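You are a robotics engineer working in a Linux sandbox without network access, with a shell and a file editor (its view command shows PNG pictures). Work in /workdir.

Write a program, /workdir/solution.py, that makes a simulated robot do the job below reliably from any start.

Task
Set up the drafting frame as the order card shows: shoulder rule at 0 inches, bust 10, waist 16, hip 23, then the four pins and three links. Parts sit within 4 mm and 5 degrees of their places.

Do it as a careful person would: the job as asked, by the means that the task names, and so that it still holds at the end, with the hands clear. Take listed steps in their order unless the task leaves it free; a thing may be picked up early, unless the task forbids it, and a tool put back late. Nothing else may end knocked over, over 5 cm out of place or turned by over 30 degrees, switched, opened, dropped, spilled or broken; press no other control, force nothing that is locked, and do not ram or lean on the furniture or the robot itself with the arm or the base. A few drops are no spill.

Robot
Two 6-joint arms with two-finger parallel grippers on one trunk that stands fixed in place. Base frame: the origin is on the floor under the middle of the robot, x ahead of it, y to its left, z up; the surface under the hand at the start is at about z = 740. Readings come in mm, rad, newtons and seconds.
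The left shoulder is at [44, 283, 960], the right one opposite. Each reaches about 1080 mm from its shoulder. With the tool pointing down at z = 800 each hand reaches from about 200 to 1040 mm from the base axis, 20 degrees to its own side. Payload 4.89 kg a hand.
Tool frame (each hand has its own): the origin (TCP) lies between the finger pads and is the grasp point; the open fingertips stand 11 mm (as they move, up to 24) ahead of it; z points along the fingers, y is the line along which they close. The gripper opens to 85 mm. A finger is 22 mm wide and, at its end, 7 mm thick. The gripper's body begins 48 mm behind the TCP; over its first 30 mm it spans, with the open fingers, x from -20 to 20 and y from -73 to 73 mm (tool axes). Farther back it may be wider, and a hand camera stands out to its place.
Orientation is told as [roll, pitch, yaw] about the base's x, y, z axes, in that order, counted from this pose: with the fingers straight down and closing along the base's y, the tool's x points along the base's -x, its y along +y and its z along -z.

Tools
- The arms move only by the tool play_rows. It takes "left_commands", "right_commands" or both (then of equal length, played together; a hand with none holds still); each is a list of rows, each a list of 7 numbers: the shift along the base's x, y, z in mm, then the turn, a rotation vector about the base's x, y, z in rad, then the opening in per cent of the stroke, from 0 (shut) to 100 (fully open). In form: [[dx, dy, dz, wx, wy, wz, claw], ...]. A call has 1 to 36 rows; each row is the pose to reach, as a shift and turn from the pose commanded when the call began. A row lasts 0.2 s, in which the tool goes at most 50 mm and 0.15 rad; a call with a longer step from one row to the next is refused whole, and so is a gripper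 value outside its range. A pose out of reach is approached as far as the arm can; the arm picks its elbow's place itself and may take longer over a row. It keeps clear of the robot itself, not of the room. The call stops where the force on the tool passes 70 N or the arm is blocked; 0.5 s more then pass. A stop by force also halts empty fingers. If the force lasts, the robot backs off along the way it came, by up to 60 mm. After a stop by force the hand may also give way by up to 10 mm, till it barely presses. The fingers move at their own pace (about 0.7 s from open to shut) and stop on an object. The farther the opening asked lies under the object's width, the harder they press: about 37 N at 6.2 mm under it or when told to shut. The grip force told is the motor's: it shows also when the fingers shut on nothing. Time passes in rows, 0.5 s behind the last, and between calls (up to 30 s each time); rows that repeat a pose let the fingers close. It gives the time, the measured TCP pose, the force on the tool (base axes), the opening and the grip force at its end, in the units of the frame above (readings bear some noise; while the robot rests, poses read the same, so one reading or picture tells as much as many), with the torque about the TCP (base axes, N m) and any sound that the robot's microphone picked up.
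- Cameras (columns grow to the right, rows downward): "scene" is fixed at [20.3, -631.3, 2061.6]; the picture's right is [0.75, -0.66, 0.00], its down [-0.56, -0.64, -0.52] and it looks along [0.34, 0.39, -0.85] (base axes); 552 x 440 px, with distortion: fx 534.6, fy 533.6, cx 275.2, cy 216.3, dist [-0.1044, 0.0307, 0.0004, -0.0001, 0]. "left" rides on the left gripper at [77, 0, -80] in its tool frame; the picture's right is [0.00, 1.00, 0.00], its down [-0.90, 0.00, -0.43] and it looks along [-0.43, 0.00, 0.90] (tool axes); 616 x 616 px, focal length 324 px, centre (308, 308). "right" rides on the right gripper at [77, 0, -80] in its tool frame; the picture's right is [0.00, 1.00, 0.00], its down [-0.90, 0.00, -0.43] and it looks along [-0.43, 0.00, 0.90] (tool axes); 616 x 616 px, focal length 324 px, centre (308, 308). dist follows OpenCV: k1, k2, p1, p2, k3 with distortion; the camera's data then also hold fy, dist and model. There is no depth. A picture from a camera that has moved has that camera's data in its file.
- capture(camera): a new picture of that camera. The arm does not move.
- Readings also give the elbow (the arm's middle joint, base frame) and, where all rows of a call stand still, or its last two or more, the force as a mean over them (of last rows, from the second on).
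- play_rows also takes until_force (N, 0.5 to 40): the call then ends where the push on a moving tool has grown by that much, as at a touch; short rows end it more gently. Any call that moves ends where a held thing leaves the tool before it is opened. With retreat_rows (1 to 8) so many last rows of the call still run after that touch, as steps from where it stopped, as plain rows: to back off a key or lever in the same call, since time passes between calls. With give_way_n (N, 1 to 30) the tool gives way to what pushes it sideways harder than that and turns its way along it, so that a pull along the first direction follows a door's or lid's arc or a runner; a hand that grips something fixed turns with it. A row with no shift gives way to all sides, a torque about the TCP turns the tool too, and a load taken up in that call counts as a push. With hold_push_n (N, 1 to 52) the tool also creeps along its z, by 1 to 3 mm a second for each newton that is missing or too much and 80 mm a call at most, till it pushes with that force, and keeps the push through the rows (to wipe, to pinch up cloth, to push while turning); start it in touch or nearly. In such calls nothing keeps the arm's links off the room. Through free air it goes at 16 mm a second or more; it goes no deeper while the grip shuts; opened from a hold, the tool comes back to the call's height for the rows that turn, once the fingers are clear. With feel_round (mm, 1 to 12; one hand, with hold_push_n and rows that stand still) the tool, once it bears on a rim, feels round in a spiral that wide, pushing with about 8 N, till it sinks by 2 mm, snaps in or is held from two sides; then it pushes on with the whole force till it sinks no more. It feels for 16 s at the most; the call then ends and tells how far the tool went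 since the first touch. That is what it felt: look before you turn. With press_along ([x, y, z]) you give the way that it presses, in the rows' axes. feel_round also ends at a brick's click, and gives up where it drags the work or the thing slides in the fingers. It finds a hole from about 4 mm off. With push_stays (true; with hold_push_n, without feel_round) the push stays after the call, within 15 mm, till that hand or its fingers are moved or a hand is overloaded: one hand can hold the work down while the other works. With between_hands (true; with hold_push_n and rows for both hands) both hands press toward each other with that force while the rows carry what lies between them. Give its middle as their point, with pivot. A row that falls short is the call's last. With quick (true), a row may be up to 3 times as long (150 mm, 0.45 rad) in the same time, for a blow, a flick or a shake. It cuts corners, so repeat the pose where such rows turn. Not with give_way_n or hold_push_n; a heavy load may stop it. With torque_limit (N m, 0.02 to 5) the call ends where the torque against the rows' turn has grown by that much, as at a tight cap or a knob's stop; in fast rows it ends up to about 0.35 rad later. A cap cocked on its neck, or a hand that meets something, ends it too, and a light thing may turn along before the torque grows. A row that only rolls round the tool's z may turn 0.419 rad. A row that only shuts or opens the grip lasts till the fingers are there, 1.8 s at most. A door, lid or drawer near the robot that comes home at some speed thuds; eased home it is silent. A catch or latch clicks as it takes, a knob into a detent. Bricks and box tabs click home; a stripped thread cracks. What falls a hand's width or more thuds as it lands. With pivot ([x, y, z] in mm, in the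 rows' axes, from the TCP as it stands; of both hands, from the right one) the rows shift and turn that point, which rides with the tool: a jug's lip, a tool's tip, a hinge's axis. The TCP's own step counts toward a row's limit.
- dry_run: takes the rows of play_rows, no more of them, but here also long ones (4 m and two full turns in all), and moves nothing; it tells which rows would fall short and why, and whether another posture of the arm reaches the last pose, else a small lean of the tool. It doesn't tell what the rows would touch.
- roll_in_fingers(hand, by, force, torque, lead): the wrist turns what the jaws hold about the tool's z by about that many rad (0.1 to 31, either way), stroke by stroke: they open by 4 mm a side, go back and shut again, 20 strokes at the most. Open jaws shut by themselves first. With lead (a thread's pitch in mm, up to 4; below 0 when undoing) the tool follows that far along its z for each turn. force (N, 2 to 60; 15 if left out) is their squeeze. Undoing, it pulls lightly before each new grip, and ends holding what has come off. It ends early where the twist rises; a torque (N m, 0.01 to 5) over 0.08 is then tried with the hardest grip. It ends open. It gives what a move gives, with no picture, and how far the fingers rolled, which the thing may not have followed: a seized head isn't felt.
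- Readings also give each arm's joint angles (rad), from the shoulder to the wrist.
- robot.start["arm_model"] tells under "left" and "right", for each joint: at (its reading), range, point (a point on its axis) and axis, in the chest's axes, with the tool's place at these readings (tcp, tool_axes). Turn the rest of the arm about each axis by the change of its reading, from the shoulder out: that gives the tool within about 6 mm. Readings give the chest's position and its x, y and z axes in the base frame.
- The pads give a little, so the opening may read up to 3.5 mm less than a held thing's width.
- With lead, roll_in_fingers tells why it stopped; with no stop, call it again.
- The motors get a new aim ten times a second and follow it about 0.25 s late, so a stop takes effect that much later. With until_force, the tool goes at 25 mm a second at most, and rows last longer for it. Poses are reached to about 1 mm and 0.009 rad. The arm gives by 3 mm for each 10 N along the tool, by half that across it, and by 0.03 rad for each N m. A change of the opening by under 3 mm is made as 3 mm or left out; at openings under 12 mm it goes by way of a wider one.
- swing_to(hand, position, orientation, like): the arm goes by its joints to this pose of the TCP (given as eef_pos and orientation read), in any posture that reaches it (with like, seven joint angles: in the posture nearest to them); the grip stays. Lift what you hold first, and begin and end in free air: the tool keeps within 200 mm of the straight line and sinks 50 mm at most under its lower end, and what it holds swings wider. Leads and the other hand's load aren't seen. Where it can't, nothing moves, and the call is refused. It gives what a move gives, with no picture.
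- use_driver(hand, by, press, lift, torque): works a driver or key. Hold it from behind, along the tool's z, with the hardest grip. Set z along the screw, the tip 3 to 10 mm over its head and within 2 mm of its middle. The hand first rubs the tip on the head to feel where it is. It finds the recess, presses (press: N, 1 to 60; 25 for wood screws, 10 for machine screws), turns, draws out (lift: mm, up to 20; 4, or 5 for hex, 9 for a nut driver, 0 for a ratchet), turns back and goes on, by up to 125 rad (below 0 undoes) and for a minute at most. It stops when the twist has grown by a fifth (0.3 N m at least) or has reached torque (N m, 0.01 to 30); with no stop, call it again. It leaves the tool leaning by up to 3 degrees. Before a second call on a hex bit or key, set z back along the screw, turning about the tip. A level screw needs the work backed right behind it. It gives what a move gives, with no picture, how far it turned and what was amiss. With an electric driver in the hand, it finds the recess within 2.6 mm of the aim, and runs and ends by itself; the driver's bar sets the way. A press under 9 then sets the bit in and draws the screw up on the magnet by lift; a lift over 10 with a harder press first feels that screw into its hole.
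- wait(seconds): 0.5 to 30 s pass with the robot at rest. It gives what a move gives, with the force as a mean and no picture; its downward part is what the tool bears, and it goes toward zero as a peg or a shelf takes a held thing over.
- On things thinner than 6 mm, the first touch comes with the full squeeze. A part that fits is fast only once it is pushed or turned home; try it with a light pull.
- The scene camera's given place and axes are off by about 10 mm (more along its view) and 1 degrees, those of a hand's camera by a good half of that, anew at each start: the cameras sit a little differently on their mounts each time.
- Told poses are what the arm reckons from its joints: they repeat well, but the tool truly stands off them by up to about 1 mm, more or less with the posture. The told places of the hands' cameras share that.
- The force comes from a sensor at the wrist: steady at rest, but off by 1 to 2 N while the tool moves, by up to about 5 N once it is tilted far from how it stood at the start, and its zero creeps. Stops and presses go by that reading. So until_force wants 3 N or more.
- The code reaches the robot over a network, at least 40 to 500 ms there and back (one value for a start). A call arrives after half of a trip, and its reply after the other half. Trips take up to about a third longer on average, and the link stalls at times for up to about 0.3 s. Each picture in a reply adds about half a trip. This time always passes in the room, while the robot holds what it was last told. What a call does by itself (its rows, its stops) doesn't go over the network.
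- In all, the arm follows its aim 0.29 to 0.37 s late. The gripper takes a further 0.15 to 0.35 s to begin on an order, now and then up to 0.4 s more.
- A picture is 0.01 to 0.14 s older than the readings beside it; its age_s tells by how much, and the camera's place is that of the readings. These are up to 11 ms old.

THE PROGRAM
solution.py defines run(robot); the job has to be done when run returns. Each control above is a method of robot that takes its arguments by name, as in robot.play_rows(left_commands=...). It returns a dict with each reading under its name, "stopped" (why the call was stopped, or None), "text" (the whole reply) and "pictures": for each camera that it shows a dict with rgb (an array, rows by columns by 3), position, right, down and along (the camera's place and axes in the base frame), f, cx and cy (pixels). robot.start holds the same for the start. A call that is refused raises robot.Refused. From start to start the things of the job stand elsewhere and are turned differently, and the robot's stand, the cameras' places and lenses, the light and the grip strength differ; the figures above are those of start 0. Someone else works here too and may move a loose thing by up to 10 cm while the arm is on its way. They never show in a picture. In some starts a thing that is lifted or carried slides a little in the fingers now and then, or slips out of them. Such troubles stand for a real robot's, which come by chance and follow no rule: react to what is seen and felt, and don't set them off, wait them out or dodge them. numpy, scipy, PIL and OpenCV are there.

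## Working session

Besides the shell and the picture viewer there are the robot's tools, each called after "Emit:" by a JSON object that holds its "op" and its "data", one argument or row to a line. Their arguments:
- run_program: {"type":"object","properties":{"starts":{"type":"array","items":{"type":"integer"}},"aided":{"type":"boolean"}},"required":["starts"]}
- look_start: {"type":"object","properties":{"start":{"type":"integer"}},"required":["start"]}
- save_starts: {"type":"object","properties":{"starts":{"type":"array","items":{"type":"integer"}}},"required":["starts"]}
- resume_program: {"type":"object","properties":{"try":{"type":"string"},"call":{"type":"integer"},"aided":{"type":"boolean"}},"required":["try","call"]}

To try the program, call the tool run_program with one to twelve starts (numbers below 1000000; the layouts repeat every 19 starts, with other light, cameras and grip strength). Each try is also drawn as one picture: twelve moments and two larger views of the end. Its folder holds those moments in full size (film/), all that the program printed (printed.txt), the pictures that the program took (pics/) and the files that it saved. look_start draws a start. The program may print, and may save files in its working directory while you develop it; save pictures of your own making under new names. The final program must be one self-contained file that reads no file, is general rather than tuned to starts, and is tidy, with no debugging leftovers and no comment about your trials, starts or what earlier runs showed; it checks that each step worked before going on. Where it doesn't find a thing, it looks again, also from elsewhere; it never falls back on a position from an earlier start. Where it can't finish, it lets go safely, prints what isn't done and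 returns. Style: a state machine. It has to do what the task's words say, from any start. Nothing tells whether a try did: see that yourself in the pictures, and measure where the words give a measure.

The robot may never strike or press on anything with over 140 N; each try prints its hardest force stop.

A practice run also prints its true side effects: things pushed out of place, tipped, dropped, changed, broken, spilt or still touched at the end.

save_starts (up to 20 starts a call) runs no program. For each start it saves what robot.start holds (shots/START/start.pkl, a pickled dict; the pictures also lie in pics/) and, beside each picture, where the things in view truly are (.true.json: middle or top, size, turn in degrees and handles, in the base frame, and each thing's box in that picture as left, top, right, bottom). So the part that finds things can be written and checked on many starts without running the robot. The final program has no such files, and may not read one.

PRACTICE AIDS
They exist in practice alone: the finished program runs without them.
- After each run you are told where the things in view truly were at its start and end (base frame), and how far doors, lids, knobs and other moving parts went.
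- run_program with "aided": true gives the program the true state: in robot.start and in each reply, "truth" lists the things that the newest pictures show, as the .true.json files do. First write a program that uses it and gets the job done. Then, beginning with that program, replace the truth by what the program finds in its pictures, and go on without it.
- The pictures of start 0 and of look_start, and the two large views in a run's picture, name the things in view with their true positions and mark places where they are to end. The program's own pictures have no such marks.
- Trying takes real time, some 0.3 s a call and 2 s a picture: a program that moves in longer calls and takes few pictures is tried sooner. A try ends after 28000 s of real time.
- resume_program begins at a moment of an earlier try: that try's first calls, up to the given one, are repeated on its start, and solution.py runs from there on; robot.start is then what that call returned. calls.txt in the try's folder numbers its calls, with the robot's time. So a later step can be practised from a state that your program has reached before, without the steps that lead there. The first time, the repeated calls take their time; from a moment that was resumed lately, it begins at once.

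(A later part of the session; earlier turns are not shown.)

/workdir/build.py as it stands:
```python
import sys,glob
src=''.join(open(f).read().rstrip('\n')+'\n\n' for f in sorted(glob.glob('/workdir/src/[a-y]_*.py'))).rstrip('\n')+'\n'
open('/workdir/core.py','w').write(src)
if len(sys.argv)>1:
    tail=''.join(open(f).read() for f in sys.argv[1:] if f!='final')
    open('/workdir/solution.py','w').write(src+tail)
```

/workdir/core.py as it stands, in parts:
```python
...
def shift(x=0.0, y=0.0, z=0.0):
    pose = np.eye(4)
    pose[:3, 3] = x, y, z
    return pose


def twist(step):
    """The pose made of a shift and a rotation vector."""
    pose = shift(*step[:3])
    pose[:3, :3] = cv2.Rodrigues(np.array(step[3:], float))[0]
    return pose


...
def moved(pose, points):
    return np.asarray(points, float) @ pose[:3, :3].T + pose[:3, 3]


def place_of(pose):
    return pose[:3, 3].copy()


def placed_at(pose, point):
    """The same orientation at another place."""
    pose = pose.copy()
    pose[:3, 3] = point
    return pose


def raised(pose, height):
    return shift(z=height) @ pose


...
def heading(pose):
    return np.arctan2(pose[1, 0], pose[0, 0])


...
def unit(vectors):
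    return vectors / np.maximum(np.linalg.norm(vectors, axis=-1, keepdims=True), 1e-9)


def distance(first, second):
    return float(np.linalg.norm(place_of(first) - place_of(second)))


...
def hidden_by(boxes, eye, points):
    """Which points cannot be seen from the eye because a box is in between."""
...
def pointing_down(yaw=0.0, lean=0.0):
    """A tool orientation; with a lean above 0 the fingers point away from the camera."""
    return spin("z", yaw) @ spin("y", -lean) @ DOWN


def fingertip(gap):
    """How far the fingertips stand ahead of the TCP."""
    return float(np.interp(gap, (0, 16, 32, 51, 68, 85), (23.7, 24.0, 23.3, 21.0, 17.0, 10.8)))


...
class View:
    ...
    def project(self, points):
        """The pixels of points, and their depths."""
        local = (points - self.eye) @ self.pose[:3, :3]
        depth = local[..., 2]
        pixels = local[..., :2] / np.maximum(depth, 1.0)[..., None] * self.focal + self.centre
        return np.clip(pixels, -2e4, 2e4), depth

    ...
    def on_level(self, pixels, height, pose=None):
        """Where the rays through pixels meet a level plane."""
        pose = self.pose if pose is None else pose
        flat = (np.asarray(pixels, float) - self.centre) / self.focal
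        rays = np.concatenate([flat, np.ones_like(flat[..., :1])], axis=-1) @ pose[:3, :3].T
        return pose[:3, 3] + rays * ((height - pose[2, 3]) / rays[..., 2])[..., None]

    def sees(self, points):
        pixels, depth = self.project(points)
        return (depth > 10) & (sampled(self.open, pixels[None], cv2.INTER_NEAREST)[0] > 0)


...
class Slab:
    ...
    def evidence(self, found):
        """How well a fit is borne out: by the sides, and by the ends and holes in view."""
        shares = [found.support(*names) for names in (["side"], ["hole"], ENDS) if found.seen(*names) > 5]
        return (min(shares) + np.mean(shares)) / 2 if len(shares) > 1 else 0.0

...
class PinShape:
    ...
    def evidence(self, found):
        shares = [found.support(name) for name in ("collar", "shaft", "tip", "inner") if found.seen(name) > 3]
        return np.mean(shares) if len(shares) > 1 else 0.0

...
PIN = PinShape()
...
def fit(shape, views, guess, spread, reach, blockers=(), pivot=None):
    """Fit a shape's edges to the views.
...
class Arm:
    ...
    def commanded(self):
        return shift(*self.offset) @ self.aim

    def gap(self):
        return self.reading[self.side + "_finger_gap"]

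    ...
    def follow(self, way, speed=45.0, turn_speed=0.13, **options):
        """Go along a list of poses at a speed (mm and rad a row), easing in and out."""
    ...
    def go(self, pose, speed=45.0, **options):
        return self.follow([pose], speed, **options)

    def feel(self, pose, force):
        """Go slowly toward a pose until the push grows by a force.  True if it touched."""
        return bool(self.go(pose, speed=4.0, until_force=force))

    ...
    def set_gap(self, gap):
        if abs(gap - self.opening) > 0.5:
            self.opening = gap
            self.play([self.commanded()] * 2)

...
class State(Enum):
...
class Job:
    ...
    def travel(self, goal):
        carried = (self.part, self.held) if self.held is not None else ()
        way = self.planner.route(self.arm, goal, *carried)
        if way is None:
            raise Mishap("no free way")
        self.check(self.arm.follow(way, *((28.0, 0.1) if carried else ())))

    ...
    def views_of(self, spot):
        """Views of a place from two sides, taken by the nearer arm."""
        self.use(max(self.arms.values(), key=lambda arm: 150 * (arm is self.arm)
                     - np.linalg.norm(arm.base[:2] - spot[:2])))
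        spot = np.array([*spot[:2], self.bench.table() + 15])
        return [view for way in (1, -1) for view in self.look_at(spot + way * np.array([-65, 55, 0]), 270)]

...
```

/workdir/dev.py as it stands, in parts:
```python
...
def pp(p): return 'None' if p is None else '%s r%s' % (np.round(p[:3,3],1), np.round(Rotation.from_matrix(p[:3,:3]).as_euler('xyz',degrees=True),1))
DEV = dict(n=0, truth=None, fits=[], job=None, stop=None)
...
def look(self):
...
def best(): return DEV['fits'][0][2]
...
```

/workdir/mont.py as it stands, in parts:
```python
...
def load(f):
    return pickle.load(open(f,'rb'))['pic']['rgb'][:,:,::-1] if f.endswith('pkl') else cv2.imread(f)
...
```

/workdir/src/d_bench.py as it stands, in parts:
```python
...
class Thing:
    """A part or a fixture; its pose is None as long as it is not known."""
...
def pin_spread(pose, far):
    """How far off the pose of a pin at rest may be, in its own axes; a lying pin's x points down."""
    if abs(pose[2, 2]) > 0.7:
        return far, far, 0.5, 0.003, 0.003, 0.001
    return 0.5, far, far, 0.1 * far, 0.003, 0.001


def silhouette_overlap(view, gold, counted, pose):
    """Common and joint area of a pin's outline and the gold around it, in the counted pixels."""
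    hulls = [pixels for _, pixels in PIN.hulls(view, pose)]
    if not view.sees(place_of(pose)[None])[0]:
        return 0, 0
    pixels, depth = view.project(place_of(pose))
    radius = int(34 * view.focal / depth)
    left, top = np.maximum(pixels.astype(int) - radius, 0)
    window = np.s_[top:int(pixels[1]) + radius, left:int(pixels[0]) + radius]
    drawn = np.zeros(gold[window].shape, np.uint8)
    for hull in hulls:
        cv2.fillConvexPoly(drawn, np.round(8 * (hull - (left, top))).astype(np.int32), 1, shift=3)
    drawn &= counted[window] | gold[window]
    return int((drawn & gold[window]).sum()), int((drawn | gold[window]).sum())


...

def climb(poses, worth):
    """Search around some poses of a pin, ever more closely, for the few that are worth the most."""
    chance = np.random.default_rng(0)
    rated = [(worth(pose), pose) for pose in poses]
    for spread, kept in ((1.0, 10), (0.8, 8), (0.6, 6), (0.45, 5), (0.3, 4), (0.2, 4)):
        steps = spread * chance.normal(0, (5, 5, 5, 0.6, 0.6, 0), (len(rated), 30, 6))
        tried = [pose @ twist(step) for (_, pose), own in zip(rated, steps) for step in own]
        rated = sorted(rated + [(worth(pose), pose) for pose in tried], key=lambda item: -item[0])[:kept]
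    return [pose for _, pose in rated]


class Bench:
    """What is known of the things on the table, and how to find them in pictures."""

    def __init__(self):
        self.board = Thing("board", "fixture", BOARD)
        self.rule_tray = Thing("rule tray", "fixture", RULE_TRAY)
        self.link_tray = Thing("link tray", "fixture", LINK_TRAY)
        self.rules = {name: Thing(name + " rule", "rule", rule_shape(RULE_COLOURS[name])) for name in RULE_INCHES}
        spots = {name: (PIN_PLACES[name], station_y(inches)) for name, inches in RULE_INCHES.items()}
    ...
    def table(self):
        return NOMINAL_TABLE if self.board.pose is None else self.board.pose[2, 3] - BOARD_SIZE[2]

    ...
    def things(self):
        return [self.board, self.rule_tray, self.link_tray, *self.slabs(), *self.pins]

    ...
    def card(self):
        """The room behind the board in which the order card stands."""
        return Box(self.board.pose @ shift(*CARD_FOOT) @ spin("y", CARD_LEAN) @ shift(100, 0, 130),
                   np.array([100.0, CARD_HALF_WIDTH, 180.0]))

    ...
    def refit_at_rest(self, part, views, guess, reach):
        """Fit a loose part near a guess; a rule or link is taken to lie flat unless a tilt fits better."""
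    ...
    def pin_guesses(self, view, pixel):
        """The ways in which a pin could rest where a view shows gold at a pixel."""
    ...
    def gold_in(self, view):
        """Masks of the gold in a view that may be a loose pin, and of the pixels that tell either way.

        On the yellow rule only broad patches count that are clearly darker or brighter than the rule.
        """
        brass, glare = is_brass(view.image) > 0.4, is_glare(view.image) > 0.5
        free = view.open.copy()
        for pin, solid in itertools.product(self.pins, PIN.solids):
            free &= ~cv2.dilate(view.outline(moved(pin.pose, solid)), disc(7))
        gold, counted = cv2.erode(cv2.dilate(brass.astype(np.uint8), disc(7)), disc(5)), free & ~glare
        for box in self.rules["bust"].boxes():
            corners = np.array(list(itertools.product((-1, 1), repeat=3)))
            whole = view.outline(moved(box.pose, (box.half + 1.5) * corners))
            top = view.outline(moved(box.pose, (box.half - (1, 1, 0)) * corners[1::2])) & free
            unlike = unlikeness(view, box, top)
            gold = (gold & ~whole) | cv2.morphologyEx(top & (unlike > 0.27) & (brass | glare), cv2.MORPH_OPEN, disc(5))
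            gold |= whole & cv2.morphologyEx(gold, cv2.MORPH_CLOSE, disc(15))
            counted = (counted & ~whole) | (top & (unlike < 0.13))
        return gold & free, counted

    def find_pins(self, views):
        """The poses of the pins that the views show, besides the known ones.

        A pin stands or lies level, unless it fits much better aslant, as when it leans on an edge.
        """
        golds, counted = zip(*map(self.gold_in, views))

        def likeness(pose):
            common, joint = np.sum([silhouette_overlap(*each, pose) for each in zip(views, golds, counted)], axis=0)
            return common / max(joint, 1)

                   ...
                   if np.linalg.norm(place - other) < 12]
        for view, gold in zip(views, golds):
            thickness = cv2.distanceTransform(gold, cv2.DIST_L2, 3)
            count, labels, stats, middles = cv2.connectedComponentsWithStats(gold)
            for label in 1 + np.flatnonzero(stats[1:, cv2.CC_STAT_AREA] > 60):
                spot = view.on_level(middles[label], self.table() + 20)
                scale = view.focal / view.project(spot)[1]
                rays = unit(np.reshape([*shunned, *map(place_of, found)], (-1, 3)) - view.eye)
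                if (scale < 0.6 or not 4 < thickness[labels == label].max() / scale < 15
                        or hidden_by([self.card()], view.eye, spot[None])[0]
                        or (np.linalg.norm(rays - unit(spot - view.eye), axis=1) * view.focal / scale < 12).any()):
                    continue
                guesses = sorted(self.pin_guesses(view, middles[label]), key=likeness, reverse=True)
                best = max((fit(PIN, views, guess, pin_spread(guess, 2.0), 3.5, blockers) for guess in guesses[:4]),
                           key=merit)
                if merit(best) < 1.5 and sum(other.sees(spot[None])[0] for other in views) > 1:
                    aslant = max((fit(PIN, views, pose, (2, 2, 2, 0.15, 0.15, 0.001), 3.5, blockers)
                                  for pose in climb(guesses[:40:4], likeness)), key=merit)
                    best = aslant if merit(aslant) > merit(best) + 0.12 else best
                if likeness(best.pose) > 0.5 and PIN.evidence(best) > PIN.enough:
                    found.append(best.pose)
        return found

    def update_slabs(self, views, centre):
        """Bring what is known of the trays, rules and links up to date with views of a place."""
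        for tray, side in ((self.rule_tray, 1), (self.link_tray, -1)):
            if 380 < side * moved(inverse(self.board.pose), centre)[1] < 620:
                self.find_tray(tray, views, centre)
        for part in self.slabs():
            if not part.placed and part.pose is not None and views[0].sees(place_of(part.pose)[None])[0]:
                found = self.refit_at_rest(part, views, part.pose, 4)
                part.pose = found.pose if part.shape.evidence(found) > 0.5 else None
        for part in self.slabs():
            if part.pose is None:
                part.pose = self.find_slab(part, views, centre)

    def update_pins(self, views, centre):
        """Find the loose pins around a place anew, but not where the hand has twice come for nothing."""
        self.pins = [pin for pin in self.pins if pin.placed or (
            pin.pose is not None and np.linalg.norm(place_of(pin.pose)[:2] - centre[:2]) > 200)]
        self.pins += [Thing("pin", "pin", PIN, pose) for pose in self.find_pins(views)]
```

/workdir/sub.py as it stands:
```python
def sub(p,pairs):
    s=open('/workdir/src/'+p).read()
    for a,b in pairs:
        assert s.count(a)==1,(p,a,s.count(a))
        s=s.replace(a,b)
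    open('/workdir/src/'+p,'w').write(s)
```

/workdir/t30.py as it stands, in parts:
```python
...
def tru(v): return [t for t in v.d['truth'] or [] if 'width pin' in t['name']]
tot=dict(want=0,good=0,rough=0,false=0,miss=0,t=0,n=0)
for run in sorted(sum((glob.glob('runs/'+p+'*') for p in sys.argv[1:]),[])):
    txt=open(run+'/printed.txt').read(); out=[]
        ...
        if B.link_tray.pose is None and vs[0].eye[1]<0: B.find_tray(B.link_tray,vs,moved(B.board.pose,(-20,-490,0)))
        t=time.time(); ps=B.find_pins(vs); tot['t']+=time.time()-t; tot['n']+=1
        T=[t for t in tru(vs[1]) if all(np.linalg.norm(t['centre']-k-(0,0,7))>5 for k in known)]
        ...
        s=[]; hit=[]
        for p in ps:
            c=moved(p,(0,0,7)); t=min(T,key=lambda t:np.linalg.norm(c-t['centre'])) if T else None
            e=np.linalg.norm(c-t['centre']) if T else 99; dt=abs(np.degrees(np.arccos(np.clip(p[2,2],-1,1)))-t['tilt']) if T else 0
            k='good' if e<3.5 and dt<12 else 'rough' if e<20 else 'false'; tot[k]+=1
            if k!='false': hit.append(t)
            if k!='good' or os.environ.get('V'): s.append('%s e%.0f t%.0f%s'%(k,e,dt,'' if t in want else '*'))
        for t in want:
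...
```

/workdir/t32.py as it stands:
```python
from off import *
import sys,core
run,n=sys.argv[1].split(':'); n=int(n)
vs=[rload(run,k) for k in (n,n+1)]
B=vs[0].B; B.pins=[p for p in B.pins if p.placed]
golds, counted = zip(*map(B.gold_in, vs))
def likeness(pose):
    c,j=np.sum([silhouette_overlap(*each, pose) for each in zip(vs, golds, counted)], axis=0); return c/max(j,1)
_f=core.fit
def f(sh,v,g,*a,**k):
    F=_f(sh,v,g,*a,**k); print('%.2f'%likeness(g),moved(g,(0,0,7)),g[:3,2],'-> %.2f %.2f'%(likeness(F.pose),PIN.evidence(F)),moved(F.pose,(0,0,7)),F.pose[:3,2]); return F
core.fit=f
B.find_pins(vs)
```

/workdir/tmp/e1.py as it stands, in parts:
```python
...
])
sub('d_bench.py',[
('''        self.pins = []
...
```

View /workdir/tmp/m.png

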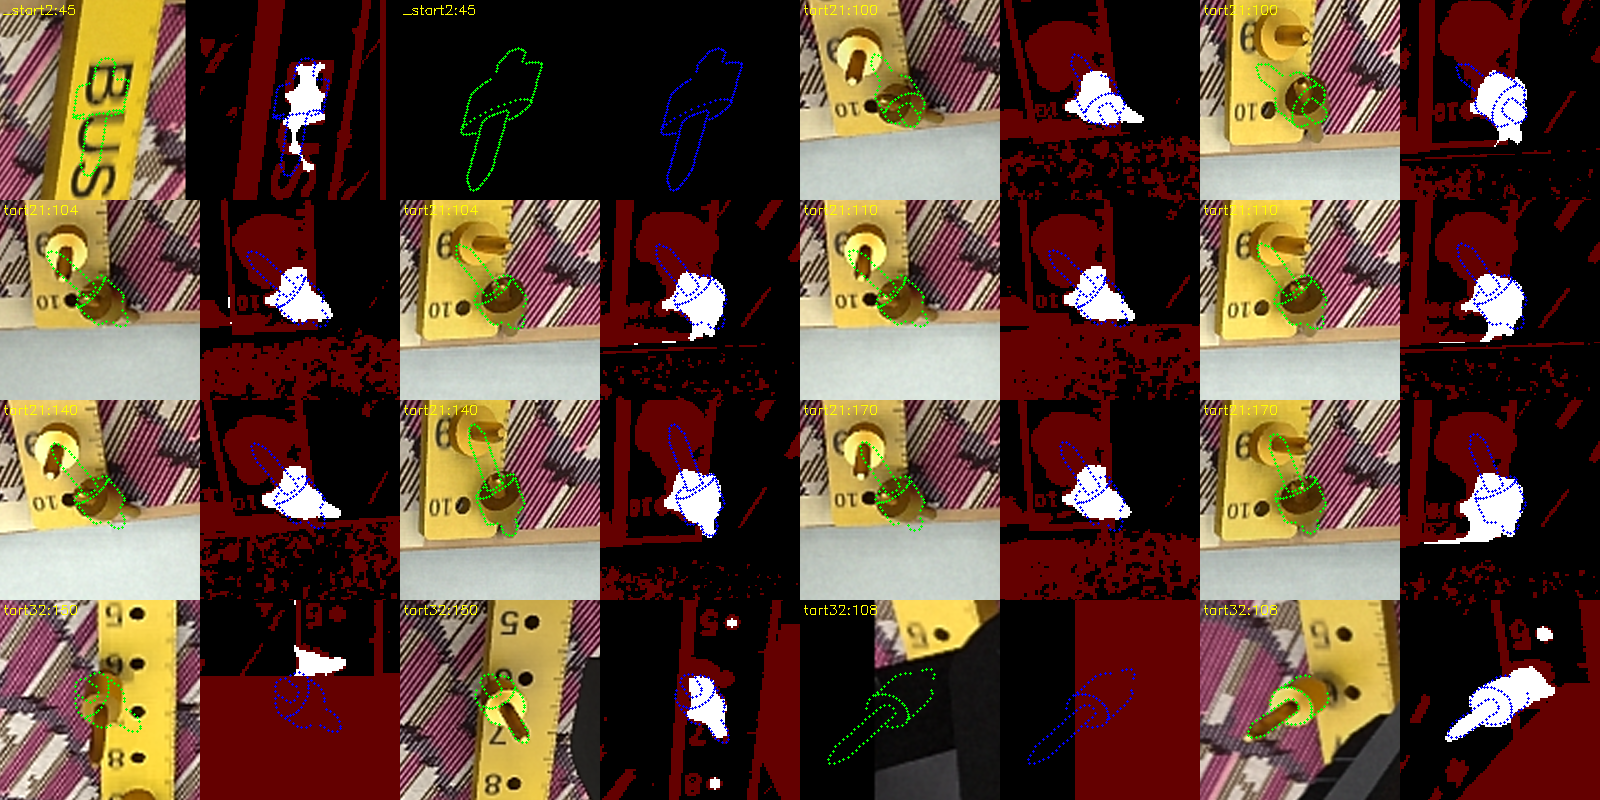

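```bash
cd /workdir && python3 - <<'E'
from sub import sub
s=open('src/d_bench.py').read()
a=s.index('def climb('); b=s.index('class Bench:')
s=s[:a]+'''def climb(pose, worth):
    """Search around a pin's pose, ever more closely, for one that is worth more."""
    chance = np.random.default_rng(0)
    for spread in (1.0, 0.8, 0.6, 0.45, 0.3, 0.2):
        steps = spread * chance.normal(0, (4, 4, 4, 0.5, 0.5, 0), (20, 6))
        pose = max([pose] + [pose @ twist(step) for step in steps], key=worth)
    return pose


'''+s[b:]
open('src/d_bench.py','w').write(s)
sub('d_bench.py',[('''    drawn &= counted[window] | gold[window]
    return int((drawn & gold[window]).sum()), int((drawn | gold[window]).sum())''',
'''    untold = drawn & ~counted[window] & ~gold[window]
    return (drawn & gold[window]).sum(), (drawn | gold[window]).sum() - 0.7 * untold.sum()'''),
('''"""Common and joint area of a pin's outline and the gold around it, in the counted pixels."""''','''"""Common and joint area of a pin's outline and the gold around it; uncounted pixels weigh little."""'''),
('''                    aslant = max((fit(PIN, views, pose, (2, 2, 2, 0.15, 0.15, 0.001), 3.5, blockers)
                                  for pose in climb(guesses[:40:4], likeness)), key=merit)
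''','''                    unlike = {tuple(np.round(guess[:3, 2])): guess for guess in reversed(guesses)}
                    aslant = max((fit(PIN, views, climb(guess, likeness), (2, 2, 2, 0.15, 0.15, 0.001), 3.5, blockers)
                                  for guess in unlike.values()), key=merit)
'''),
('gold |= whole & cv2.morphologyEx','gold |= whole & ~top & cv2.morphologyEx'),
('''                    found.append(best.pose)''','''                    found.append(best.pose); LAST.append((likeness(best.pose), PIN.evidence(best)))'''),
('class Bench:','LAST = []\nclass Bench:')])
s=open('t30.py').read()
s=s.replace("t=time.time(); ps=","LAST.clear(); t=time.time(); ps=").replace("for p in ps:","for p,le in zip(ps,LAST):").replace("tot[k]+=1\n","tot[k]+=1; ALL.append((k,*le,t in want))\n",1).replace("'%s e%.0f t%.0f%s'%(k,e,dt,","'%s e%.0f t%.0f %.2f/%.2f%s'%(k,e,dt,*le,").replace("tot=dict","ALL=[]\ntot=dict")
s+="for w in (True,False):\n    G=np.array([a[1:3] for a in ALL if a[0]=='good' and a[3]==w]); print(w,np.percentile(np.c_[G,G.sum(1)],(0,2,5,10,25,50),axis=0).T)\n"
open('t30.py','w').write(s)
E
python3 build.py;  time python3 t30.py 009 010 011
```

```text
009_start3 47:(false e95 t90 0.85/0.77)
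009_start7 46:(false e53 t90 0.75/0.67)
011_start21 86:(rough e5 t40 0.80/0.58*) 98:(rough e7 t40 0.80/0.78*) 112:(rough e7 t40 0.80/0.71*) 124:(rough e5 t40 0.82/0.60*) 138:(rough e7 t40 0.79/0.83*) 150:(rough e5 t40 0.79/0.69*) 164:(rough e7 t40 0.79/0.67*) 176:(rough e7 t40 0.79/0.71*) 183:(rough e5 t40 0.79/0.61*)
011_start30 50:(rough e9 t0 0.91/0.99*)
011_start32 98:(miss[809, -69, 785]/0) 118:(rough e4 t1 0.74/0.87) 141:(rough e12 t0 0.74/0.74*) 156:(rough e12 t0 0.75/0.74*)
{'want': 123, 'good': 172, 'rough': 13, 'false': 2, 'miss': 1, 't': 57.3727285861969, 'n': 146}
True [[0.63 0.66 0.68 0.72 0.75 0.82]
 [0.61 0.66 0.7  0.8  0.86 0.91]
 [1.4  1.46 1.51 1.55 1.63 1.68]]
False [[0.73 0.73 0.74 0.76 0.8  0.85]
 [0.78 0.79 0.81 0.83 0.86 0.9 ]
 [1.51 1.57 1.62 1.63 1.66 1.74]]
real	1m3.929s
user	1m3.794s
sys	0m0.448s
```

```bash
cd /workdir && sed -i 's/not 4 < thickness\[labels == label\]/not 3.3 < thickness[labels == label]/' src/d_bench.py && python3 build.py;  time python3 t30.py 009 010 011 007
```

```text
007_start3 47:(false e95 t90 0.88/0.77)
009_start3 47:(false e95 t90 0.85/0.77)
009_start4 49:(rough e6 t4 0.89/0.80*)
009_start7 46:(false e53 t90 0.75/0.67)
011_start21 86:(rough e5 t40 0.80/0.58*) 94:(rough e13 t84 0.72/0.54) 98:(rough e7 t40 0.80/0.78*) 106:(rough e13 t94 0.71/0.62) 112:(rough e7 t40 0.80/0.71*) 120:(rough e13 t77 0.63/0.68) 124:(rough e5 t40 0.82/0.60*) 132:(rough e12 t77 0.61/0.68) 138:(rough e7 t40 0.79/0.83*) 146:(rough e12 t88 0.60/0.63) 150:(rough e5 t40 0.79/0.69*) 164:(rough e7 t40 0.79/0.67*) 172:(rough e9 t103 0.68/0.71) 176:(rough e7 t40 0.79/0.71*) 183:(rough e5 t40 0.79/0.61*)
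011_start28 47:(rough e18 t161 0.82/0.73*)
011_start30 50:(rough e9 t0 0.91/0.99*)
011_start32 98:(miss[809, -69, 785]/0) 118:(rough e4 t1 0.74/0.87) 141:(rough e12 t0 0.74/0.74*) 156:(rough e12 t0 0.75/0.74*)
{'want': 176, 'good': 231, 'rough': 21, 'false': 3, 'miss': 1, 't': 130.2965247631073, 'n': 194}
True [[0.63 0.67 0.7  0.73 0.75 0.82]
 [0.61 0.65 0.7  0.73 0.81 0.88]
 [1.4  1.45 1.46 1.51 1.59 1.66]]
False [[0.57 0.68 0.73 0.74 0.8  0.85]
 [0.74 0.76 0.78 0.81 0.86 0.9 ]
 [1.51 1.55 1.57 1.62 1.65 1.72]]
real	2m18.956s
user	2m17.865s
sys	0m0.825s
```

```bash
cd /workdir && sed -i 's/not 3.3 < thickness\[labels == label\]/not 4 < thickness[labels == label]/' src/d_bench.py && python3 build.py; python3 t32.py 011_start32:98; P=809,-69,780 python3 t31.py 011_start32:98 011_start32:118
```

```text
0.50 [805.21 -66.17 785.85] [0. 0. 1.] -> 0.48 0.79 [808.15 -68.25 785.56] [-0.  0.  1.]
0.48 [808.81 -69.78 775.85] [0. 0. 1.] -> 0.46 0.68 [810.43 -69.96 776.31] [ 0. -0.  1.]
0.44 [810.95 -73.16 772.35] [ 0.56 -0.83  0.  ] -> 0.43 0.34 [812.19 -73.62 772.36] [ 0.5  -0.87  0.  ]
0.44 [811.63 -72.6  772.35] [ 0.71 -0.71  0.  ] -> 0.45 0.33 [812.6  -73.05 772.3 ] [ 0.66 -0.75  0.  ]
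0.57 [807.45 -67.92 780.52] [ 0.08 -0.2   0.98] -> 0.47 0.83 [808.91 -68.87 782.41] [-0.02 -0.    1.  ]
0.50 [806.04 -64.66 780.23] [-0.45  0.56  0.7 ] -> 0.50 0.55 [806.76 -65.7  779.06] [-0.43  0.53  0.73]
0.51 [810.6  -68.59 757.03] [ 0.05  0.4  -0.92] -> 0.40 0.56 [814.91 -66.84 758.42] [ 0.32  0.53 -0.79]
0.52 [811.1  -71.57 765.8 ] [ 0.49 -0.64 -0.59] -> 0.50 0.49 [813.02 -72.09 763.46] [ 0.5  -0.61 -0.61]
0.48 [809.42 -69.8  764.88] [-0.48  0.65  0.59] -> 0.48 0.52 [809.85 -68.22 765.07] [-0.45  0.6   0.66]
0.52 [811.88 -74.03 760.91] [ 0.38 -0.74 -0.56] -> 0.50 0.39 [812.65 -75.19 761.6 ] [ 0.35 -0.83 -0.44]
0.48 [809.46 -70.49 763.44] [-0.42  0.68  0.6 ] -> 0.48 0.46 [811.76 -71.05 763.37] [-0.38  0.7   0.6 ]
0.52 [810.75 -73.03 762.69] [ 0.34 -0.73 -0.6 ] -> 0.52 0.46 [812.36 -73.31 762.67] [ 0.37 -0.74 -0.56]
0.56 [805.88 -66.51 784.09] [-0.02 -0.19  0.98] -> 0.48 0.81 [808.65 -68.82 783.36] [-0.04 -0.03  1.  ]
0.41 [811.46 -71.5  762.35] [-0.2   0.98  0.  ] -> 0.41 0.41 [812.   -70.1  762.36] [-0.12  0.99  0.  ]
0.41 [810.61 -71.76 762.35] [-0.38  0.92  0.  ] -> 0.41 0.36 [811.22 -72.01 762.39] [-0.26  0.97  0.  ]
0.40 [814.83 -79.66 762.35] [ 0.56 -0.83  0.  ] -> 0.39 0.43 [816.27 -79.27 762.48] [ 0.43 -0.9   0.  ]
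0.40 [814.06 -80.07 762.35] [ 0.38 -0.92  0.  ] -> 0.39 0.25 [815.11 -79.15 762.39] [ 0.3  -0.96 -0.  ]
0.51 [811.19 -69.27 754.58] [-0.03  0.32 -0.95] -> 0.49 0.63 [812.36 -69.57 755.11] [-0.04  0.29 -0.96]
0.53 [811.98 -71.19 763.46] [ 0.2  -0.33  0.92] -> 0.52 0.59 [812.28 -70.78 762.65] [ 0.17 -0.36  0.92]
0.50 [808.72 -67.44 765.59] [-0.36  0.66  0.66] -> 0.48 0.36 [809.29 -66.33 763.57] [-0.35  0.62  0.7 ]
0.54 [809.46 -69.12 769.23] [ 0.04 -0.33  0.94] -> 0.49 0.51 [811.66 -70.47 768.17] [-0.   -0.14  0.99]
0.50 [810.35 -68.58 760.86] [-0.37  0.59  0.72] -> 0.48 0.65 [811.04 -68.56 759.1 ] [-0.3   0.56  0.77]
0.50 [813.85 -74.87 751.5 ] [ 0.38 -0.72 -0.58] -> 0.49 0.50 [815.  -76.7 751.6] [ 0.33 -0.85 -0.4 ]
0.51 [812.43 -74.46 754.25] [ 0.36 -0.77 -0.52] -> 0.49 0.41 [814.49 -76.26 753.86] [ 0.32 -0.85 -0.42]
0.49 [808.2  -67.54 768.84] [-0.41  0.64  0.65] -> 0.49 0.43 [808.17 -66.28 770.88] [-0.46  0.62  0.63]
0.55 [808.72 -68.34 773.21] [ 0.07 -0.31  0.95] -> 0.49 0.66 [810.09 -69.69 776.51] [-0.02 -0.09  1.  ]
```

View /workdir/tmp/m.png

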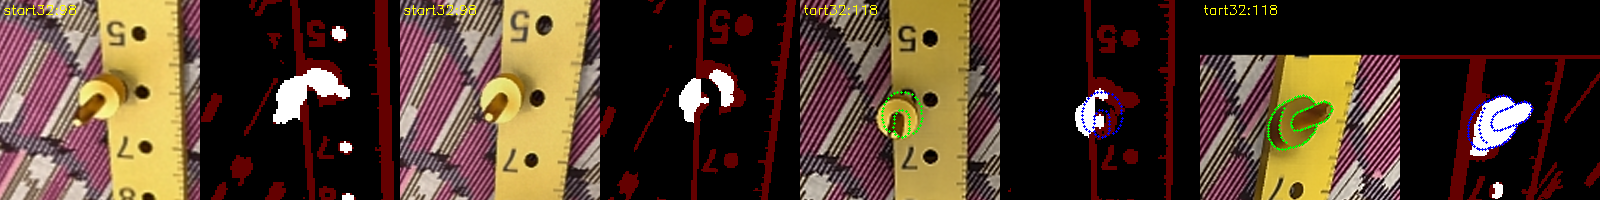

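```bash
cd /workdir && python3 - <<'E'
from sub import sub
s=open('src/d_bench.py').read()
a=s.index('    def find_pins('); b=s.index('    def update_slabs(')
s=s[:a]+'''    def gold_spots(self, view, gold):
        """The middles of the patches of gold that are about as thick as a pin, thickest first."""
        thickness = cv2.distanceTransform(gold, cv2.DIST_L2, 3)
        _, labels, stats, middles = cv2.connectedComponentsWithStats(gold)
        for label in 1 + np.flatnonzero(stats[1:, cv2.CC_STAT_AREA] > 60):
            spot = view.on_level(middles[label], self.table() + 20)
            scale = view.focal / view.project(spot)[1]
            thick = thickness[labels == label].max() / scale
            if scale > 0.6 and 3.5 < thick < 15 and not hidden_by([self.card()], view.eye, spot[None])[0]:
                yield thick, view, middles[label], spot

    def find_pins(self, views):
        """The poses of the pins that the views show, but not where the hand has twice come for nothing.

        A pin stands or lies level, unless it fits much better aslant, as when it leans on an edge.
        """
        golds, counted = zip(*map(self.gold_in, views))

        def likeness(pose):
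            common, joint = np.sum([silhouette_overlap(*each, pose) for each in zip(views, golds, counted)], axis=0)
            return common / max(joint, 1)

        def merit(item):
            return likeness(item.pose) + PIN.evidence(item)

        found, blockers = [], self.blockers(self.pins)
        empty = [place for place, other in itertools.combinations(self.empty_places, 2)
                 if np.linalg.norm(place - other) < 12]
        patches = [patch for view, gold in zip(views, golds) for patch in self.gold_spots(view, gold)]
        for thick, view, pixel, spot in sorted(patches, key=lambda patch: -patch[0]):
            rays = unit(np.reshape([*empty, *map(place_of, found)], (-1, 3)) - view.eye)
            if (np.linalg.norm(view.eye + rays * np.linalg.norm(spot - view.eye) - spot, axis=1) < 85 / thick).any():
                continue
            guesses = sorted(self.pin_guesses(view, pixel), key=likeness, reverse=True)
            best = max((fit(PIN, views, guess, pin_spread(guess, 2.0), 3.5, blockers) for guess in guesses[:4]),
                       key=merit)
            if merit(best) < 1.5 and sum(other.sees(spot[None])[0] for other in views) > 1:
                unlike = {tuple(np.round(guess[:3, 2])): guess for guess in reversed(guesses)}
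                aslant = max((fit(PIN, views, climb(guess, likeness), (2, 2, 2, 0.15, 0.15, 0.001), 3.5, blockers)
                              for guess in unlike.values()), key=merit)
                best = aslant if merit(aslant) > merit(best) + 0.12 else best
            if merit(best) > 1.05 and min(likeness(best.pose), PIN.evidence(best)) > PIN.enough:
                found.append(best.pose); LAST.append((likeness(best.pose), PIN.evidence(best)))
        return found

'''+s[b:]
s=s.replace('''are about as thick as a pin, thickest first."""''','''are about as thick as a pin."""''').replace('''"""Find the loose pins around a place anew, but not where the hand has twice come for nothing."""''','''"""Find the loose pins around a place anew."""''')
open('src/d_bench.py','w').write(s)
E
python3 build.py;  time python3 t30.py 009 010 011 007
```

```text
007_start3 47:(false e95 t90 0.88/0.77)
009_start2 45:(rough e6 t2 0.74/0.65)
009_start3 47:(false e95 t90 0.85/0.77)
009_start7 46:(false e53 t90 0.75/0.67)
011_start21 86:(rough e5 t40 0.80/0.58*) 98:(rough e7 t40 0.80/0.78*) 106:(rough e13 t94 0.71/0.62) 112:(rough e7 t40 0.80/0.71*) 120:(rough e13 t77 0.63/0.68) 124:(rough e5 t40 0.82/0.60*) 138:(rough e7 t40 0.79/0.83*) 150:(rough e5 t40 0.79/0.69*) 164:(rough e7 t40 0.79/0.67*) 176:(rough e7 t40 0.79/0.71*) 183:(rough e5 t40 0.79/0.61*)
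011_start30 50:(rough e9 t0 0.91/0.99*)
011_start32 104:(rough e10 t0 0.46/0.92*) 141:(rough e12 t0 0.74/0.74*) 156:(rough e12 t0 0.75/0.74*)
{'want': 176, 'good': 233, 'rough': 16, 'false': 3, 'miss': 0, 't': 109.860675573349, 'n': 194}
True [[0.48 0.66 0.7  0.73 0.75 0.82]
 [0.56 0.67 0.7  0.72 0.8  0.88]
 [1.26 1.41 1.45 1.49 1.58 1.66]]
False [[0.67 0.73 0.73 0.75 0.8  0.85]
 [0.74 0.76 0.78 0.81 0.86 0.9 ]
 [1.51 1.56 1.58 1.62 1.65 1.73]]
real	1m58.560s
user	1m58.160s
sys	0m0.581s
```

```bash
cd /workdir && sed -i 's/(4, 4, 4, 0.5, 0.5, 0), (20, 6))/(4, 4, 4, 0.5, 0.5, 0), (36, 6))/' src/d_bench.py && python3 build.py; python3 t32.py 011_start21:106;  python3 t32.py 009_start2:45; time python3 t30.py 009_start2 011_start21 011_start32
```

```text
0.62 [764.4  110.17 772.48] [ 0.2  -0.98  0.  ] -> 0.62 0.43 [765.39 108.17 772.39] [ 0.21 -0.98  0.  ]
0.62 [763.14 119.59 785.98] [0. 0. 1.] -> 0.60 0.43 [763.24 121.49 785.98] [ 0. -0.  1.]
0.61 [765.25 110.43 772.48] [ 0.38 -0.92  0.  ] -> 0.60 0.46 [765.84 111.75 772.46] [ 0.44 -0.9  -0.  ]
0.61 [765.25 118.75 772.48] [0.38 0.92 0.  ] -> 0.54 0.43 [764.32 117.37 772.83] [0.29 0.96 0.  ]
0.72 [762.25 118.25 778.49] [-0.24  0.5   0.83] -> 0.71 0.56 [762.02 119.15 779.7 ] [-0.27  0.52  0.81]
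0.76 [768.01 118.58 765.77] [ 0.58  0.45 -0.68] -> 0.79 0.87 [767.99 119.93 769.09] [ 0.57  0.52 -0.63]
0.73 [767.77 120.49 770.7 ] [ 0.61  0.72 -0.33] -> 0.78 0.72 [767.82 120.09 769.78] [ 0.58  0.6  -0.54]
0.73 [766.28 110.26 763.66] [ 0.29 -0.44 -0.85] -> 0.72 0.58 [766.01 110.36 766.37] [ 0.27 -0.61 -0.74]
0.72 [764.06 114.21 771.42] [ 0.18 -0.77 -0.61] -> 0.71 0.54 [764.04 114.5  772.21] [ 0.12 -0.77 -0.63]
0.73 [762.05 119.57 778.  ] [-0.22  0.57  0.79] -> 0.71 0.56 [762.48 119.11 778.6 ] [-0.23  0.57  0.79]
0.72 [768.06 119.4  766.77] [ 0.51  0.85 -0.13] -> 0.72 0.59 [767.98 118.07 765.97] [ 0.56  0.82 -0.13]
0.63 [759.83 113.62 776.31] [-0.61 -0.17  0.78] -> 0.64 0.59 [759.58 116.47 778.99] [-0.62 -0.16  0.77]
0.71 [763.65 114.12 772.11] [ 0.14 -0.78 -0.61] -> 0.70 0.53 [764.13 115.39 773.01] [ 0.12 -0.75 -0.65]
0.23 [773.73 127.46 762.48] [-0.38 -0.92  0.  ] -> 0.22 0.31 [774.88 127.28 762.95] [-0.38 -0.93  0.  ]
0.20 [772.95 127.88 762.48] [-0.56 -0.83  0.  ] -> 0.20 0.29 [772.68 126.89 762.51] [-0.62 -0.79  0.  ]
0.19 [774.57 127.21 762.48] [-0.2  -0.98  0.  ] -> 0.20 0.39 [773.53 127.24 762.55] [-0.16 -0.99  0.  ]
0.17 [780.12 116.18 748.48] [-0.71 -0.71  0.  ] -> 0.18 0.19 [779.81 116.35 748.45] [-0.64 -0.77 -0.  ]
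0.37 [770.35 113.82 760.36] [-0.65 -0.59  0.49] -> 0.38 0.43 [769.99 114.15 762.01] [-0.6  -0.59  0.54]
0.71 [763.95 116.44 773.23] [-0.08  0.6   0.8 ] -> 0.72 0.56 [763.4  117.53 775.35] [-0.17  0.57  0.8 ]
0.72 [761.97 120.5  780.99] [-0.2   0.51  0.84] -> 0.71 0.60 [761.76 119.99 780.61] [-0.26  0.53  0.81]
0.40 [765.25 121.57 773.8 ] [-0.61 -0.61  0.5 ] -> 0.41 0.51 [764.67 121.16 771.92] [-0.67 -0.59  0.45]
0.35 [769.38 121.59 765.01] [-0.3  -0.89  0.33] -> 0.34 0.50 [769.14 120.21 763.53] [-0.31 -0.89  0.34]
0.72 [763.21 120.27 777.38] [-0.06  0.66  0.75] -> 0.70 0.56 [763.26 119.73 777.82] [-0.13  0.7   0.7 ]
0.72 [761.91 116.7  774.74] [-0.36  0.49  0.8 ] -> 0.73 0.54 [762.11 118.01 776.98] [-0.27  0.48  0.83]
0.44 [765.77 117.02 769.56] [-0.64 -0.59  0.49] -> 0.42 0.49 [766.68 116.99 767.05] [-0.58 -0.67  0.46]
0.52 [764.77 112.5  766.47] [-0.35 -0.85 -0.39] -> 0.48 0.57 [763.66 111.21 766.02] [-0.49 -0.86 -0.1 ]
0.32 [533.58 306.03 762.48] [-0.92 -0.38  0.  ] -> 0.36 0.46 [535.59 305.41 762.43] [-0.92 -0.39  0.  ]
0.27 [541.89 309.47 762.48] [0.92 0.38 0.  ] -> 0.30 0.44 [542.2  308.67 762.49] [ 0.87  0.49 -0.  ]
0.26 [533.99 305.25 762.48] [-0.83 -0.56  0.  ] -> 0.34 0.49 [534.65 305.4  762.48] [-0.9  -0.44  0.  ]
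0.21 [542.15 308.63 762.48] [0.98 0.2  0.  ] -> 0.19 0.41 [540.72 309.66 762.47] [ 0.99  0.13 -0.  ]
0.60 [ 651.96 -213.12  772.23] [-0.56  0.83  0.  ] -> 0.59 0.43 [ 652.45 -214.4   772.12] [-0.56  0.83  0.  ]
0.58 [ 651.28 -213.68  772.23] [-0.71  0.71  0.  ] -> 0.61 0.40 [ 652.09 -214.64  772.01] [-0.62  0.78  0.  ]
0.52 [ 657.18 -216.68  785.73] [0. 0. 1.] -> 0.52 0.19 [ 657.24 -217.63  785.56] [-0.  0.  1.]
0.51 [ 656.96 -220.6   772.23] [ 0.56 -0.83  0.  ] -> 0.52 0.40 [ 657.04 -220.69  772.1 ] [ 0.61 -0.79  0.  ]
0.73 [ 650.69 -215.33  761.95] [-0.56  0.59 -0.59] -> 0.73 0.73 [ 650.64 -214.54  764.92] [-0.55  0.54 -0.63]
0.54 [ 655.42 -217.11  780.74] [ 0.52 -0.4   0.76] -> 0.57 0.45 [ 654.93 -217.51  776.59] [ 0.45 -0.4   0.8 ]
0.61 [ 653.05 -218.51  758.51] [-0.14 -0.05 -0.99] -> 0.60 0.67 [ 652.25 -216.87  761.31] [-0.21  0.04 -0.98]
0.71 [ 649.92 -213.96  765.23] [-0.54  0.61 -0.58] -> 0.73 0.80 [ 651.07 -214.59  766.93] [-0.55  0.54 -0.63]
0.58 [ 655.41 -221.04  762.42] [ 0.02 -0.44 -0.9 ] -> 0.58 0.47 [ 654.55 -221.85  761.45] [ 0.06 -0.47 -0.88]
0.71 [ 649.76 -215.66  758.48] [-0.55  0.48 -0.69] -> 0.73 0.67 [ 650.25 -214.86  762.3 ] [-0.53  0.52 -0.67]
0.58 [ 656.58 -221.27  770.09] [ 0.54 -0.51  0.68] -> 0.57 0.47 [ 657.03 -222.01  768.83] [ 0.55 -0.53  0.64]
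0.72 [ 650.6  -214.74  763.44] [-0.58  0.58 -0.56] -> 0.74 0.77 [ 650.94 -214.55  766.33] [-0.55  0.54 -0.63]
0.65 [ 654.84 -215.01  776.57] [-0.02  0.43  0.9 ] -> 0.62 0.65 [ 655.28 -215.15  778.68] [-0.06  0.49  0.87]
011_start21 86:(rough e5 t40 0.80/0.58*) 98:(rough e7 t40 0.80/0.78*) 106:(rough e13 t94 0.71/0.60) 112:(rough e7 t40 0.80/0.71*) 124:(rough e5 t40 0.82/0.60*) 138:(rough e7 t40 0.79/0.83*) 144:(rough e4 t5 0.67/0.77) 150:(rough e5 t40 0.79/0.69*) 164:(rough e7 t40 0.79/0.67*) 176:(rough e7 t40 0.79/0.71*) 183:(rough e5 t40 0.79/0.61*)
011_start32 104:(rough e14 t108 0.57/0.73*) 141:(rough e12 t0 0.74/0.74*) 156:(rough e12 t0 0.75/0.74*)
{'want': 52, 'good': 64, 'rough': 14, 'false': 0, 'miss': 0, 't': 48.74549198150635, 'n': 111}
True [[0.48 0.64 0.68 0.7  0.73 0.76]
 [0.63 0.68 0.72 0.79 0.87 0.9 ]
 [1.26 1.39 1.44 1.52 1.61 1.66]]
False [[0.73 0.73 0.73 0.73 0.74 0.77]
 [0.78 0.8  0.82 0.85 0.87 0.89]
 [1.51 1.54 1.57 1.62 1.63 1.66]]
real	0m52.101s
user	0m52.067s
sys	0m0.304s
```

```bash
cd /workdir && python3 - <<'E'
from sub import sub
sub('d_bench.py',[('''        empty = [place for place, other in itertools.combinations(self.empty_places, 2)
                 if np.linalg.norm(place - other) < 12]
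''','''        settled = [place for place, other in itertools.combinations(self.empty_places, 2)
                   if np.linalg.norm(place - other) < 12]
'''),
('for thick, view, pixel, spot in sorted','for _, view, pixel, spot in sorted'),
('''            rays = unit(np.reshape([*empty, *map(place_of, found)], (-1, 3)) - view.eye)
            if (np.linalg.norm(view.eye + rays * np.linalg.norm(spot - view.eye) - spot, axis=1) < 85 / thick).any():
''','''            if any(np.linalg.norm(np.cross(point - view.eye, unit(spot - view.eye))) < 11 for point in settled):
'''),
('''                found.append(best.pose); LAST''','''                settled += [moved(best.pose, (0, 0, z)) for z in (-6, 6, 20)]
                found.append(best.pose); LAST''')])
E
python3 build.py;  time python3 t30.py 009 010 011 007
```

```text
007_start3 47:(false e95 t90 0.88/0.77)
009_start3 47:(false e95 t90 0.85/0.77)
009_start7 46:(false e53 t90 0.75/0.67)
011_start21 86:(rough e5 t40 0.80/0.58*) 98:(rough e7 t40 0.80/0.78*) 112:(rough e7 t40 0.80/0.71*) 124:(rough e5 t40 0.82/0.60*) 138:(rough e7 t40 0.79/0.83*) 144:(rough e4 t5 0.67/0.77) 150:(rough e5 t40 0.79/0.69*) 164:(rough e7 t40 0.79/0.67*) 176:(rough e7 t40 0.79/0.71*) 183:(rough e5 t40 0.79/0.61*)
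011_start30 50:(rough e9 t0 0.91/0.99*)
011_start32 104:(rough e14 t108 0.57/0.73*) 141:(rough e12 t0 0.74/0.74*) 156:(rough e12 t0 0.75/0.74*)
{'want': 176, 'good': 233, 'rough': 14, 'false': 3, 'miss': 0, 't': 129.0484595298767, 'n': 194}
True [[0.48 0.67 0.7  0.73 0.75 0.82]
 [0.63 0.68 0.71 0.72 0.8  0.88]
 [1.26 1.43 1.47 1.51 1.59 1.66]]
False [[0.67 0.73 0.73 0.75 0.8  0.85]
 [0.74 0.76 0.78 0.81 0.86 0.9 ]
 [1.51 1.56 1.58 1.62 1.65 1.73]]
real	2m17.718s
user	2m17.474s
sys	0m0.461s
```

```bash
cd /workdir && sed -i 's/; LAST.append((likeness(best.pose), PIN.evidence(best)))//; /^LAST = \[\]$/d' src/d_bench.py && sed -i 's/LAST.clear(); //; s/for p,le in zip(ps,LAST):/for p,le in zip(ps,[(0,0)]*9):/' t30.py && cat > mkres.py <<'E'
# mkres.py RUN_startN view [extra.py] : dev solution that resumes with the state at that view; prints the call number
import sys,glob,pickle,base64,subprocess,re,numpy as np
run=sorted(glob.glob('runs/%s*'%sys.argv[1]))[0]; n=int(sys.argv[2]); start=re.search(r'start(\d+)',run).group(1)
D={}
for k in range(n,0,-1):
    d=pickle.load(open('%s/v%03d.pkl'%(run,k),'rb'))
    if k==n: last=d
    D.setdefault(d['side'],(d['corr'].tolist(),d['things'][0][1].tolist()))
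    if len(D)==2: break
S=pickle.load(open('shots/%s/start.pkl'%start,'rb'))
state=dict(arms=D,side=last['side'],things=[(a,None if b is None else b.tolist(),c) for a,b,c in last['things']],
           start={k:S[k] for k in ('arm_model','chest position')})
import json
js=json.dumps(state,default=lambda o:np.asarray(o).tolist())
tail='''
import json
STATE=json.loads(%r)
_Job=Job
class Job(_Job):
    def __init__(self, robot):
        for k, x in STATE['start'].items(): robot.start.setdefault(k, x)
        super().__init__(robot)
        for side, (c, b) in STATE['arms'].items():
            a = self.arms[side]; a.correction, a.board = np.array(c), np.array(b); a.opening = a.gap()
        self.arm = self.arms[STATE['side']]
        named = {t.name: t for t in self.bench.things()}
        for name, pose, placed in STATE['things']:
            if name == 'pin':
                if pose is None: continue
                t = Thing('pin', 'pin', PIN); self.bench.pins.append(t)
            else: t = named[name]
            t.pose, t.placed = None if pose is None else np.array(pose), placed
        for s in self.steps:
            if s.kind == 'pin':
                if all(r.placed for r in self.bench.rules.values()):
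                    s.part = next((p for p in self.bench.pins if p.placed and distance(p.pose, s.site().pose) < 8), None)
            s.done = bool(s.part and s.part.placed)
    def survey(self): return State.CHOOSE
'''%js
open('tmp/res_tail.py','w').write(tail)
subprocess.run(['python3','build.py','dev.py','tmp/res_tail.py']+sys.argv[3:])
caps=[l.split()[0] for l in open(run+'/calls.txt') if 'capture' in l]
print(run,'call',caps[n-1])
E
cat > tmp/x1.py <<'E'
def experiment(self):
    b=self.bench; rule=b.rules['waist']; spot=np.array([669,389,759.])
    b.update_slabs(self.views_of(spot),spot); print('rule',pp(rule.pose))
    arm=self.arm
    for force,way in ((6,(0,14,0)),(6,(0,-10,0)),(12,(25,0,0)),(3,(0,20,0))):
        top=rule.pose@shift(z=5)
        tool=placed_at(pointing_down(heading(rule.pose)),place_of(top)+(0,0,fingertip(0)))
        arm.opening=0.0
        self.travel(raised(tool,30)); arm.look()
        arm.go(raised(tool,5)); DEV['state']='PRESS'
        arm.feel(raised(tool,-4),3)
        arm.follow([shift(*way)@arm.commanded()],speed=4,hold_push_n=force); print(arm.reading['text'][:400])
        arm.go(raised(arm.commanded(),40),speed=10); arm.set_gap(85)
        v=arm.look(); F=b.refit_at_rest(rule,[v],shift(*way)@rule.pose,9); 
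        print('RESULT',force,way,[t for t in DEV['truth'] if 'waist' in t['name'] or 'shoulder' in t['name']])
        b.update_slabs(self.views_of(spot),spot)
    return None
Job.survey=experiment
E
python3 mkres.py 011_start20 33 tmp/x1.py
```

```text
runs/011_start20 call 84
```

Emit:
{"op": "resume_program", "data": {
  "try": "011_start20",
  "call": 84,
  "aided": true
}}

```text
start 20: the program ran to its end; ended at 181 s after 16 calls; force stops 0; side effects: none; picture: runs/013_start20/film.png
truly, at the start (base frame, mm): drafting board middle [671.0, 61.0, 754.0], turned -89.0 degrees; white shoulder rule middle [668.0, 502.0, 757.0], turned -90.0 degrees; width pin middle [528.0, -457.0, 768.0], turned 91.0 degrees; yellow bust rule middle [661.0, 661.0, 755.0], turned 74.0 degrees; width pin middle [624.0, -539.0, 748.0], turned 7.0 degrees; green waist rule middle [668.0, 440.0, 757.0], turned -90.0 degrees; width pin middle [802.0, -574.0, 761.0], turned 76.0 degrees; blue hip rule middle [668.0, 564.0, 757.0], turned -90.0 degrees; width pin middle [708.0, -454.0, 768.0], turned 91.0 degrees; long link middle [646.0, -309.0, 760.0], turned 1.0 degrees; short link middle [659.0, -370.0, 760.0], turned 180.0 degrees; medium link middle [648.0, -409.0, 760.0], turned 1.0 degrees; link board middle [647.0, -387.0, 748.0], turned -89.0 degrees
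truly, at the end (base frame, mm): drafting board middle [671.0, 61.0, 754.0], turned -89.0 degrees; white shoulder rule middle [674.0, 352.0, 759.0], turned -90.0 degrees; width pin middle [528.0, -457.0, 768.0], turned 91.0 degrees; yellow bust rule middle [678.0, 100.0, 759.0], turned -89.0 degrees; width pin middle [624.0, -539.0, 748.0], turned 7.0 degrees; green waist rule middle [669.0, 402.0, 755.0], turned -90.0 degrees; width pin middle [802.0, -574.0, 761.0], turned 76.0 degrees; blue hip rule middle [668.0, 564.0, 757.0], turned -90.0 degrees; width pin middle [708.0, -454.0, 768.0], turned 91.0 degrees; long link middle [646.0, -309.0, 760.0], turned 1.0 degrees; short link middle [659.0, -370.0, 760.0], turned 180.0 degrees; medium link middle [648.0, -409.0, 760.0], turned 1.0 degrees; rule board middle [668.0, 533.0, 746.0], turned -90.0 degrees; order card middle [995.0, 38.0, 873.0], turned -96.0 degrees; green t-shirt middle [1133.0, 404.0, 769.0], its own corners (two of the hem, then the upper outer ends) [[1153.0, 452.0, 741.0], [1147.0, 386.0, 741.0], [1153.0, 318.0, 741.0], [1095.0, 469.0, 741.0]], the middle of its top edge [1118.0, 349.0, 762.0], 20% lying open; purple shorts middle [965.0, 684.0, 762.0], its own corners (two of the hem, then the upper outer ends) [[942.0, 628.0, 742.0], [947.0, 737.0, 741.0], [970.0, 731.0, 755.0], [992.0, 723.0, 741.0]], the middle of its top edge [949.0, 770.0, 764.0], 29% lying open
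t: 170.6
Traceback (most recent call last):
ValueError: matmul: Input operand 0 does not have enough dimensions (has 0, gufunc core wi
```

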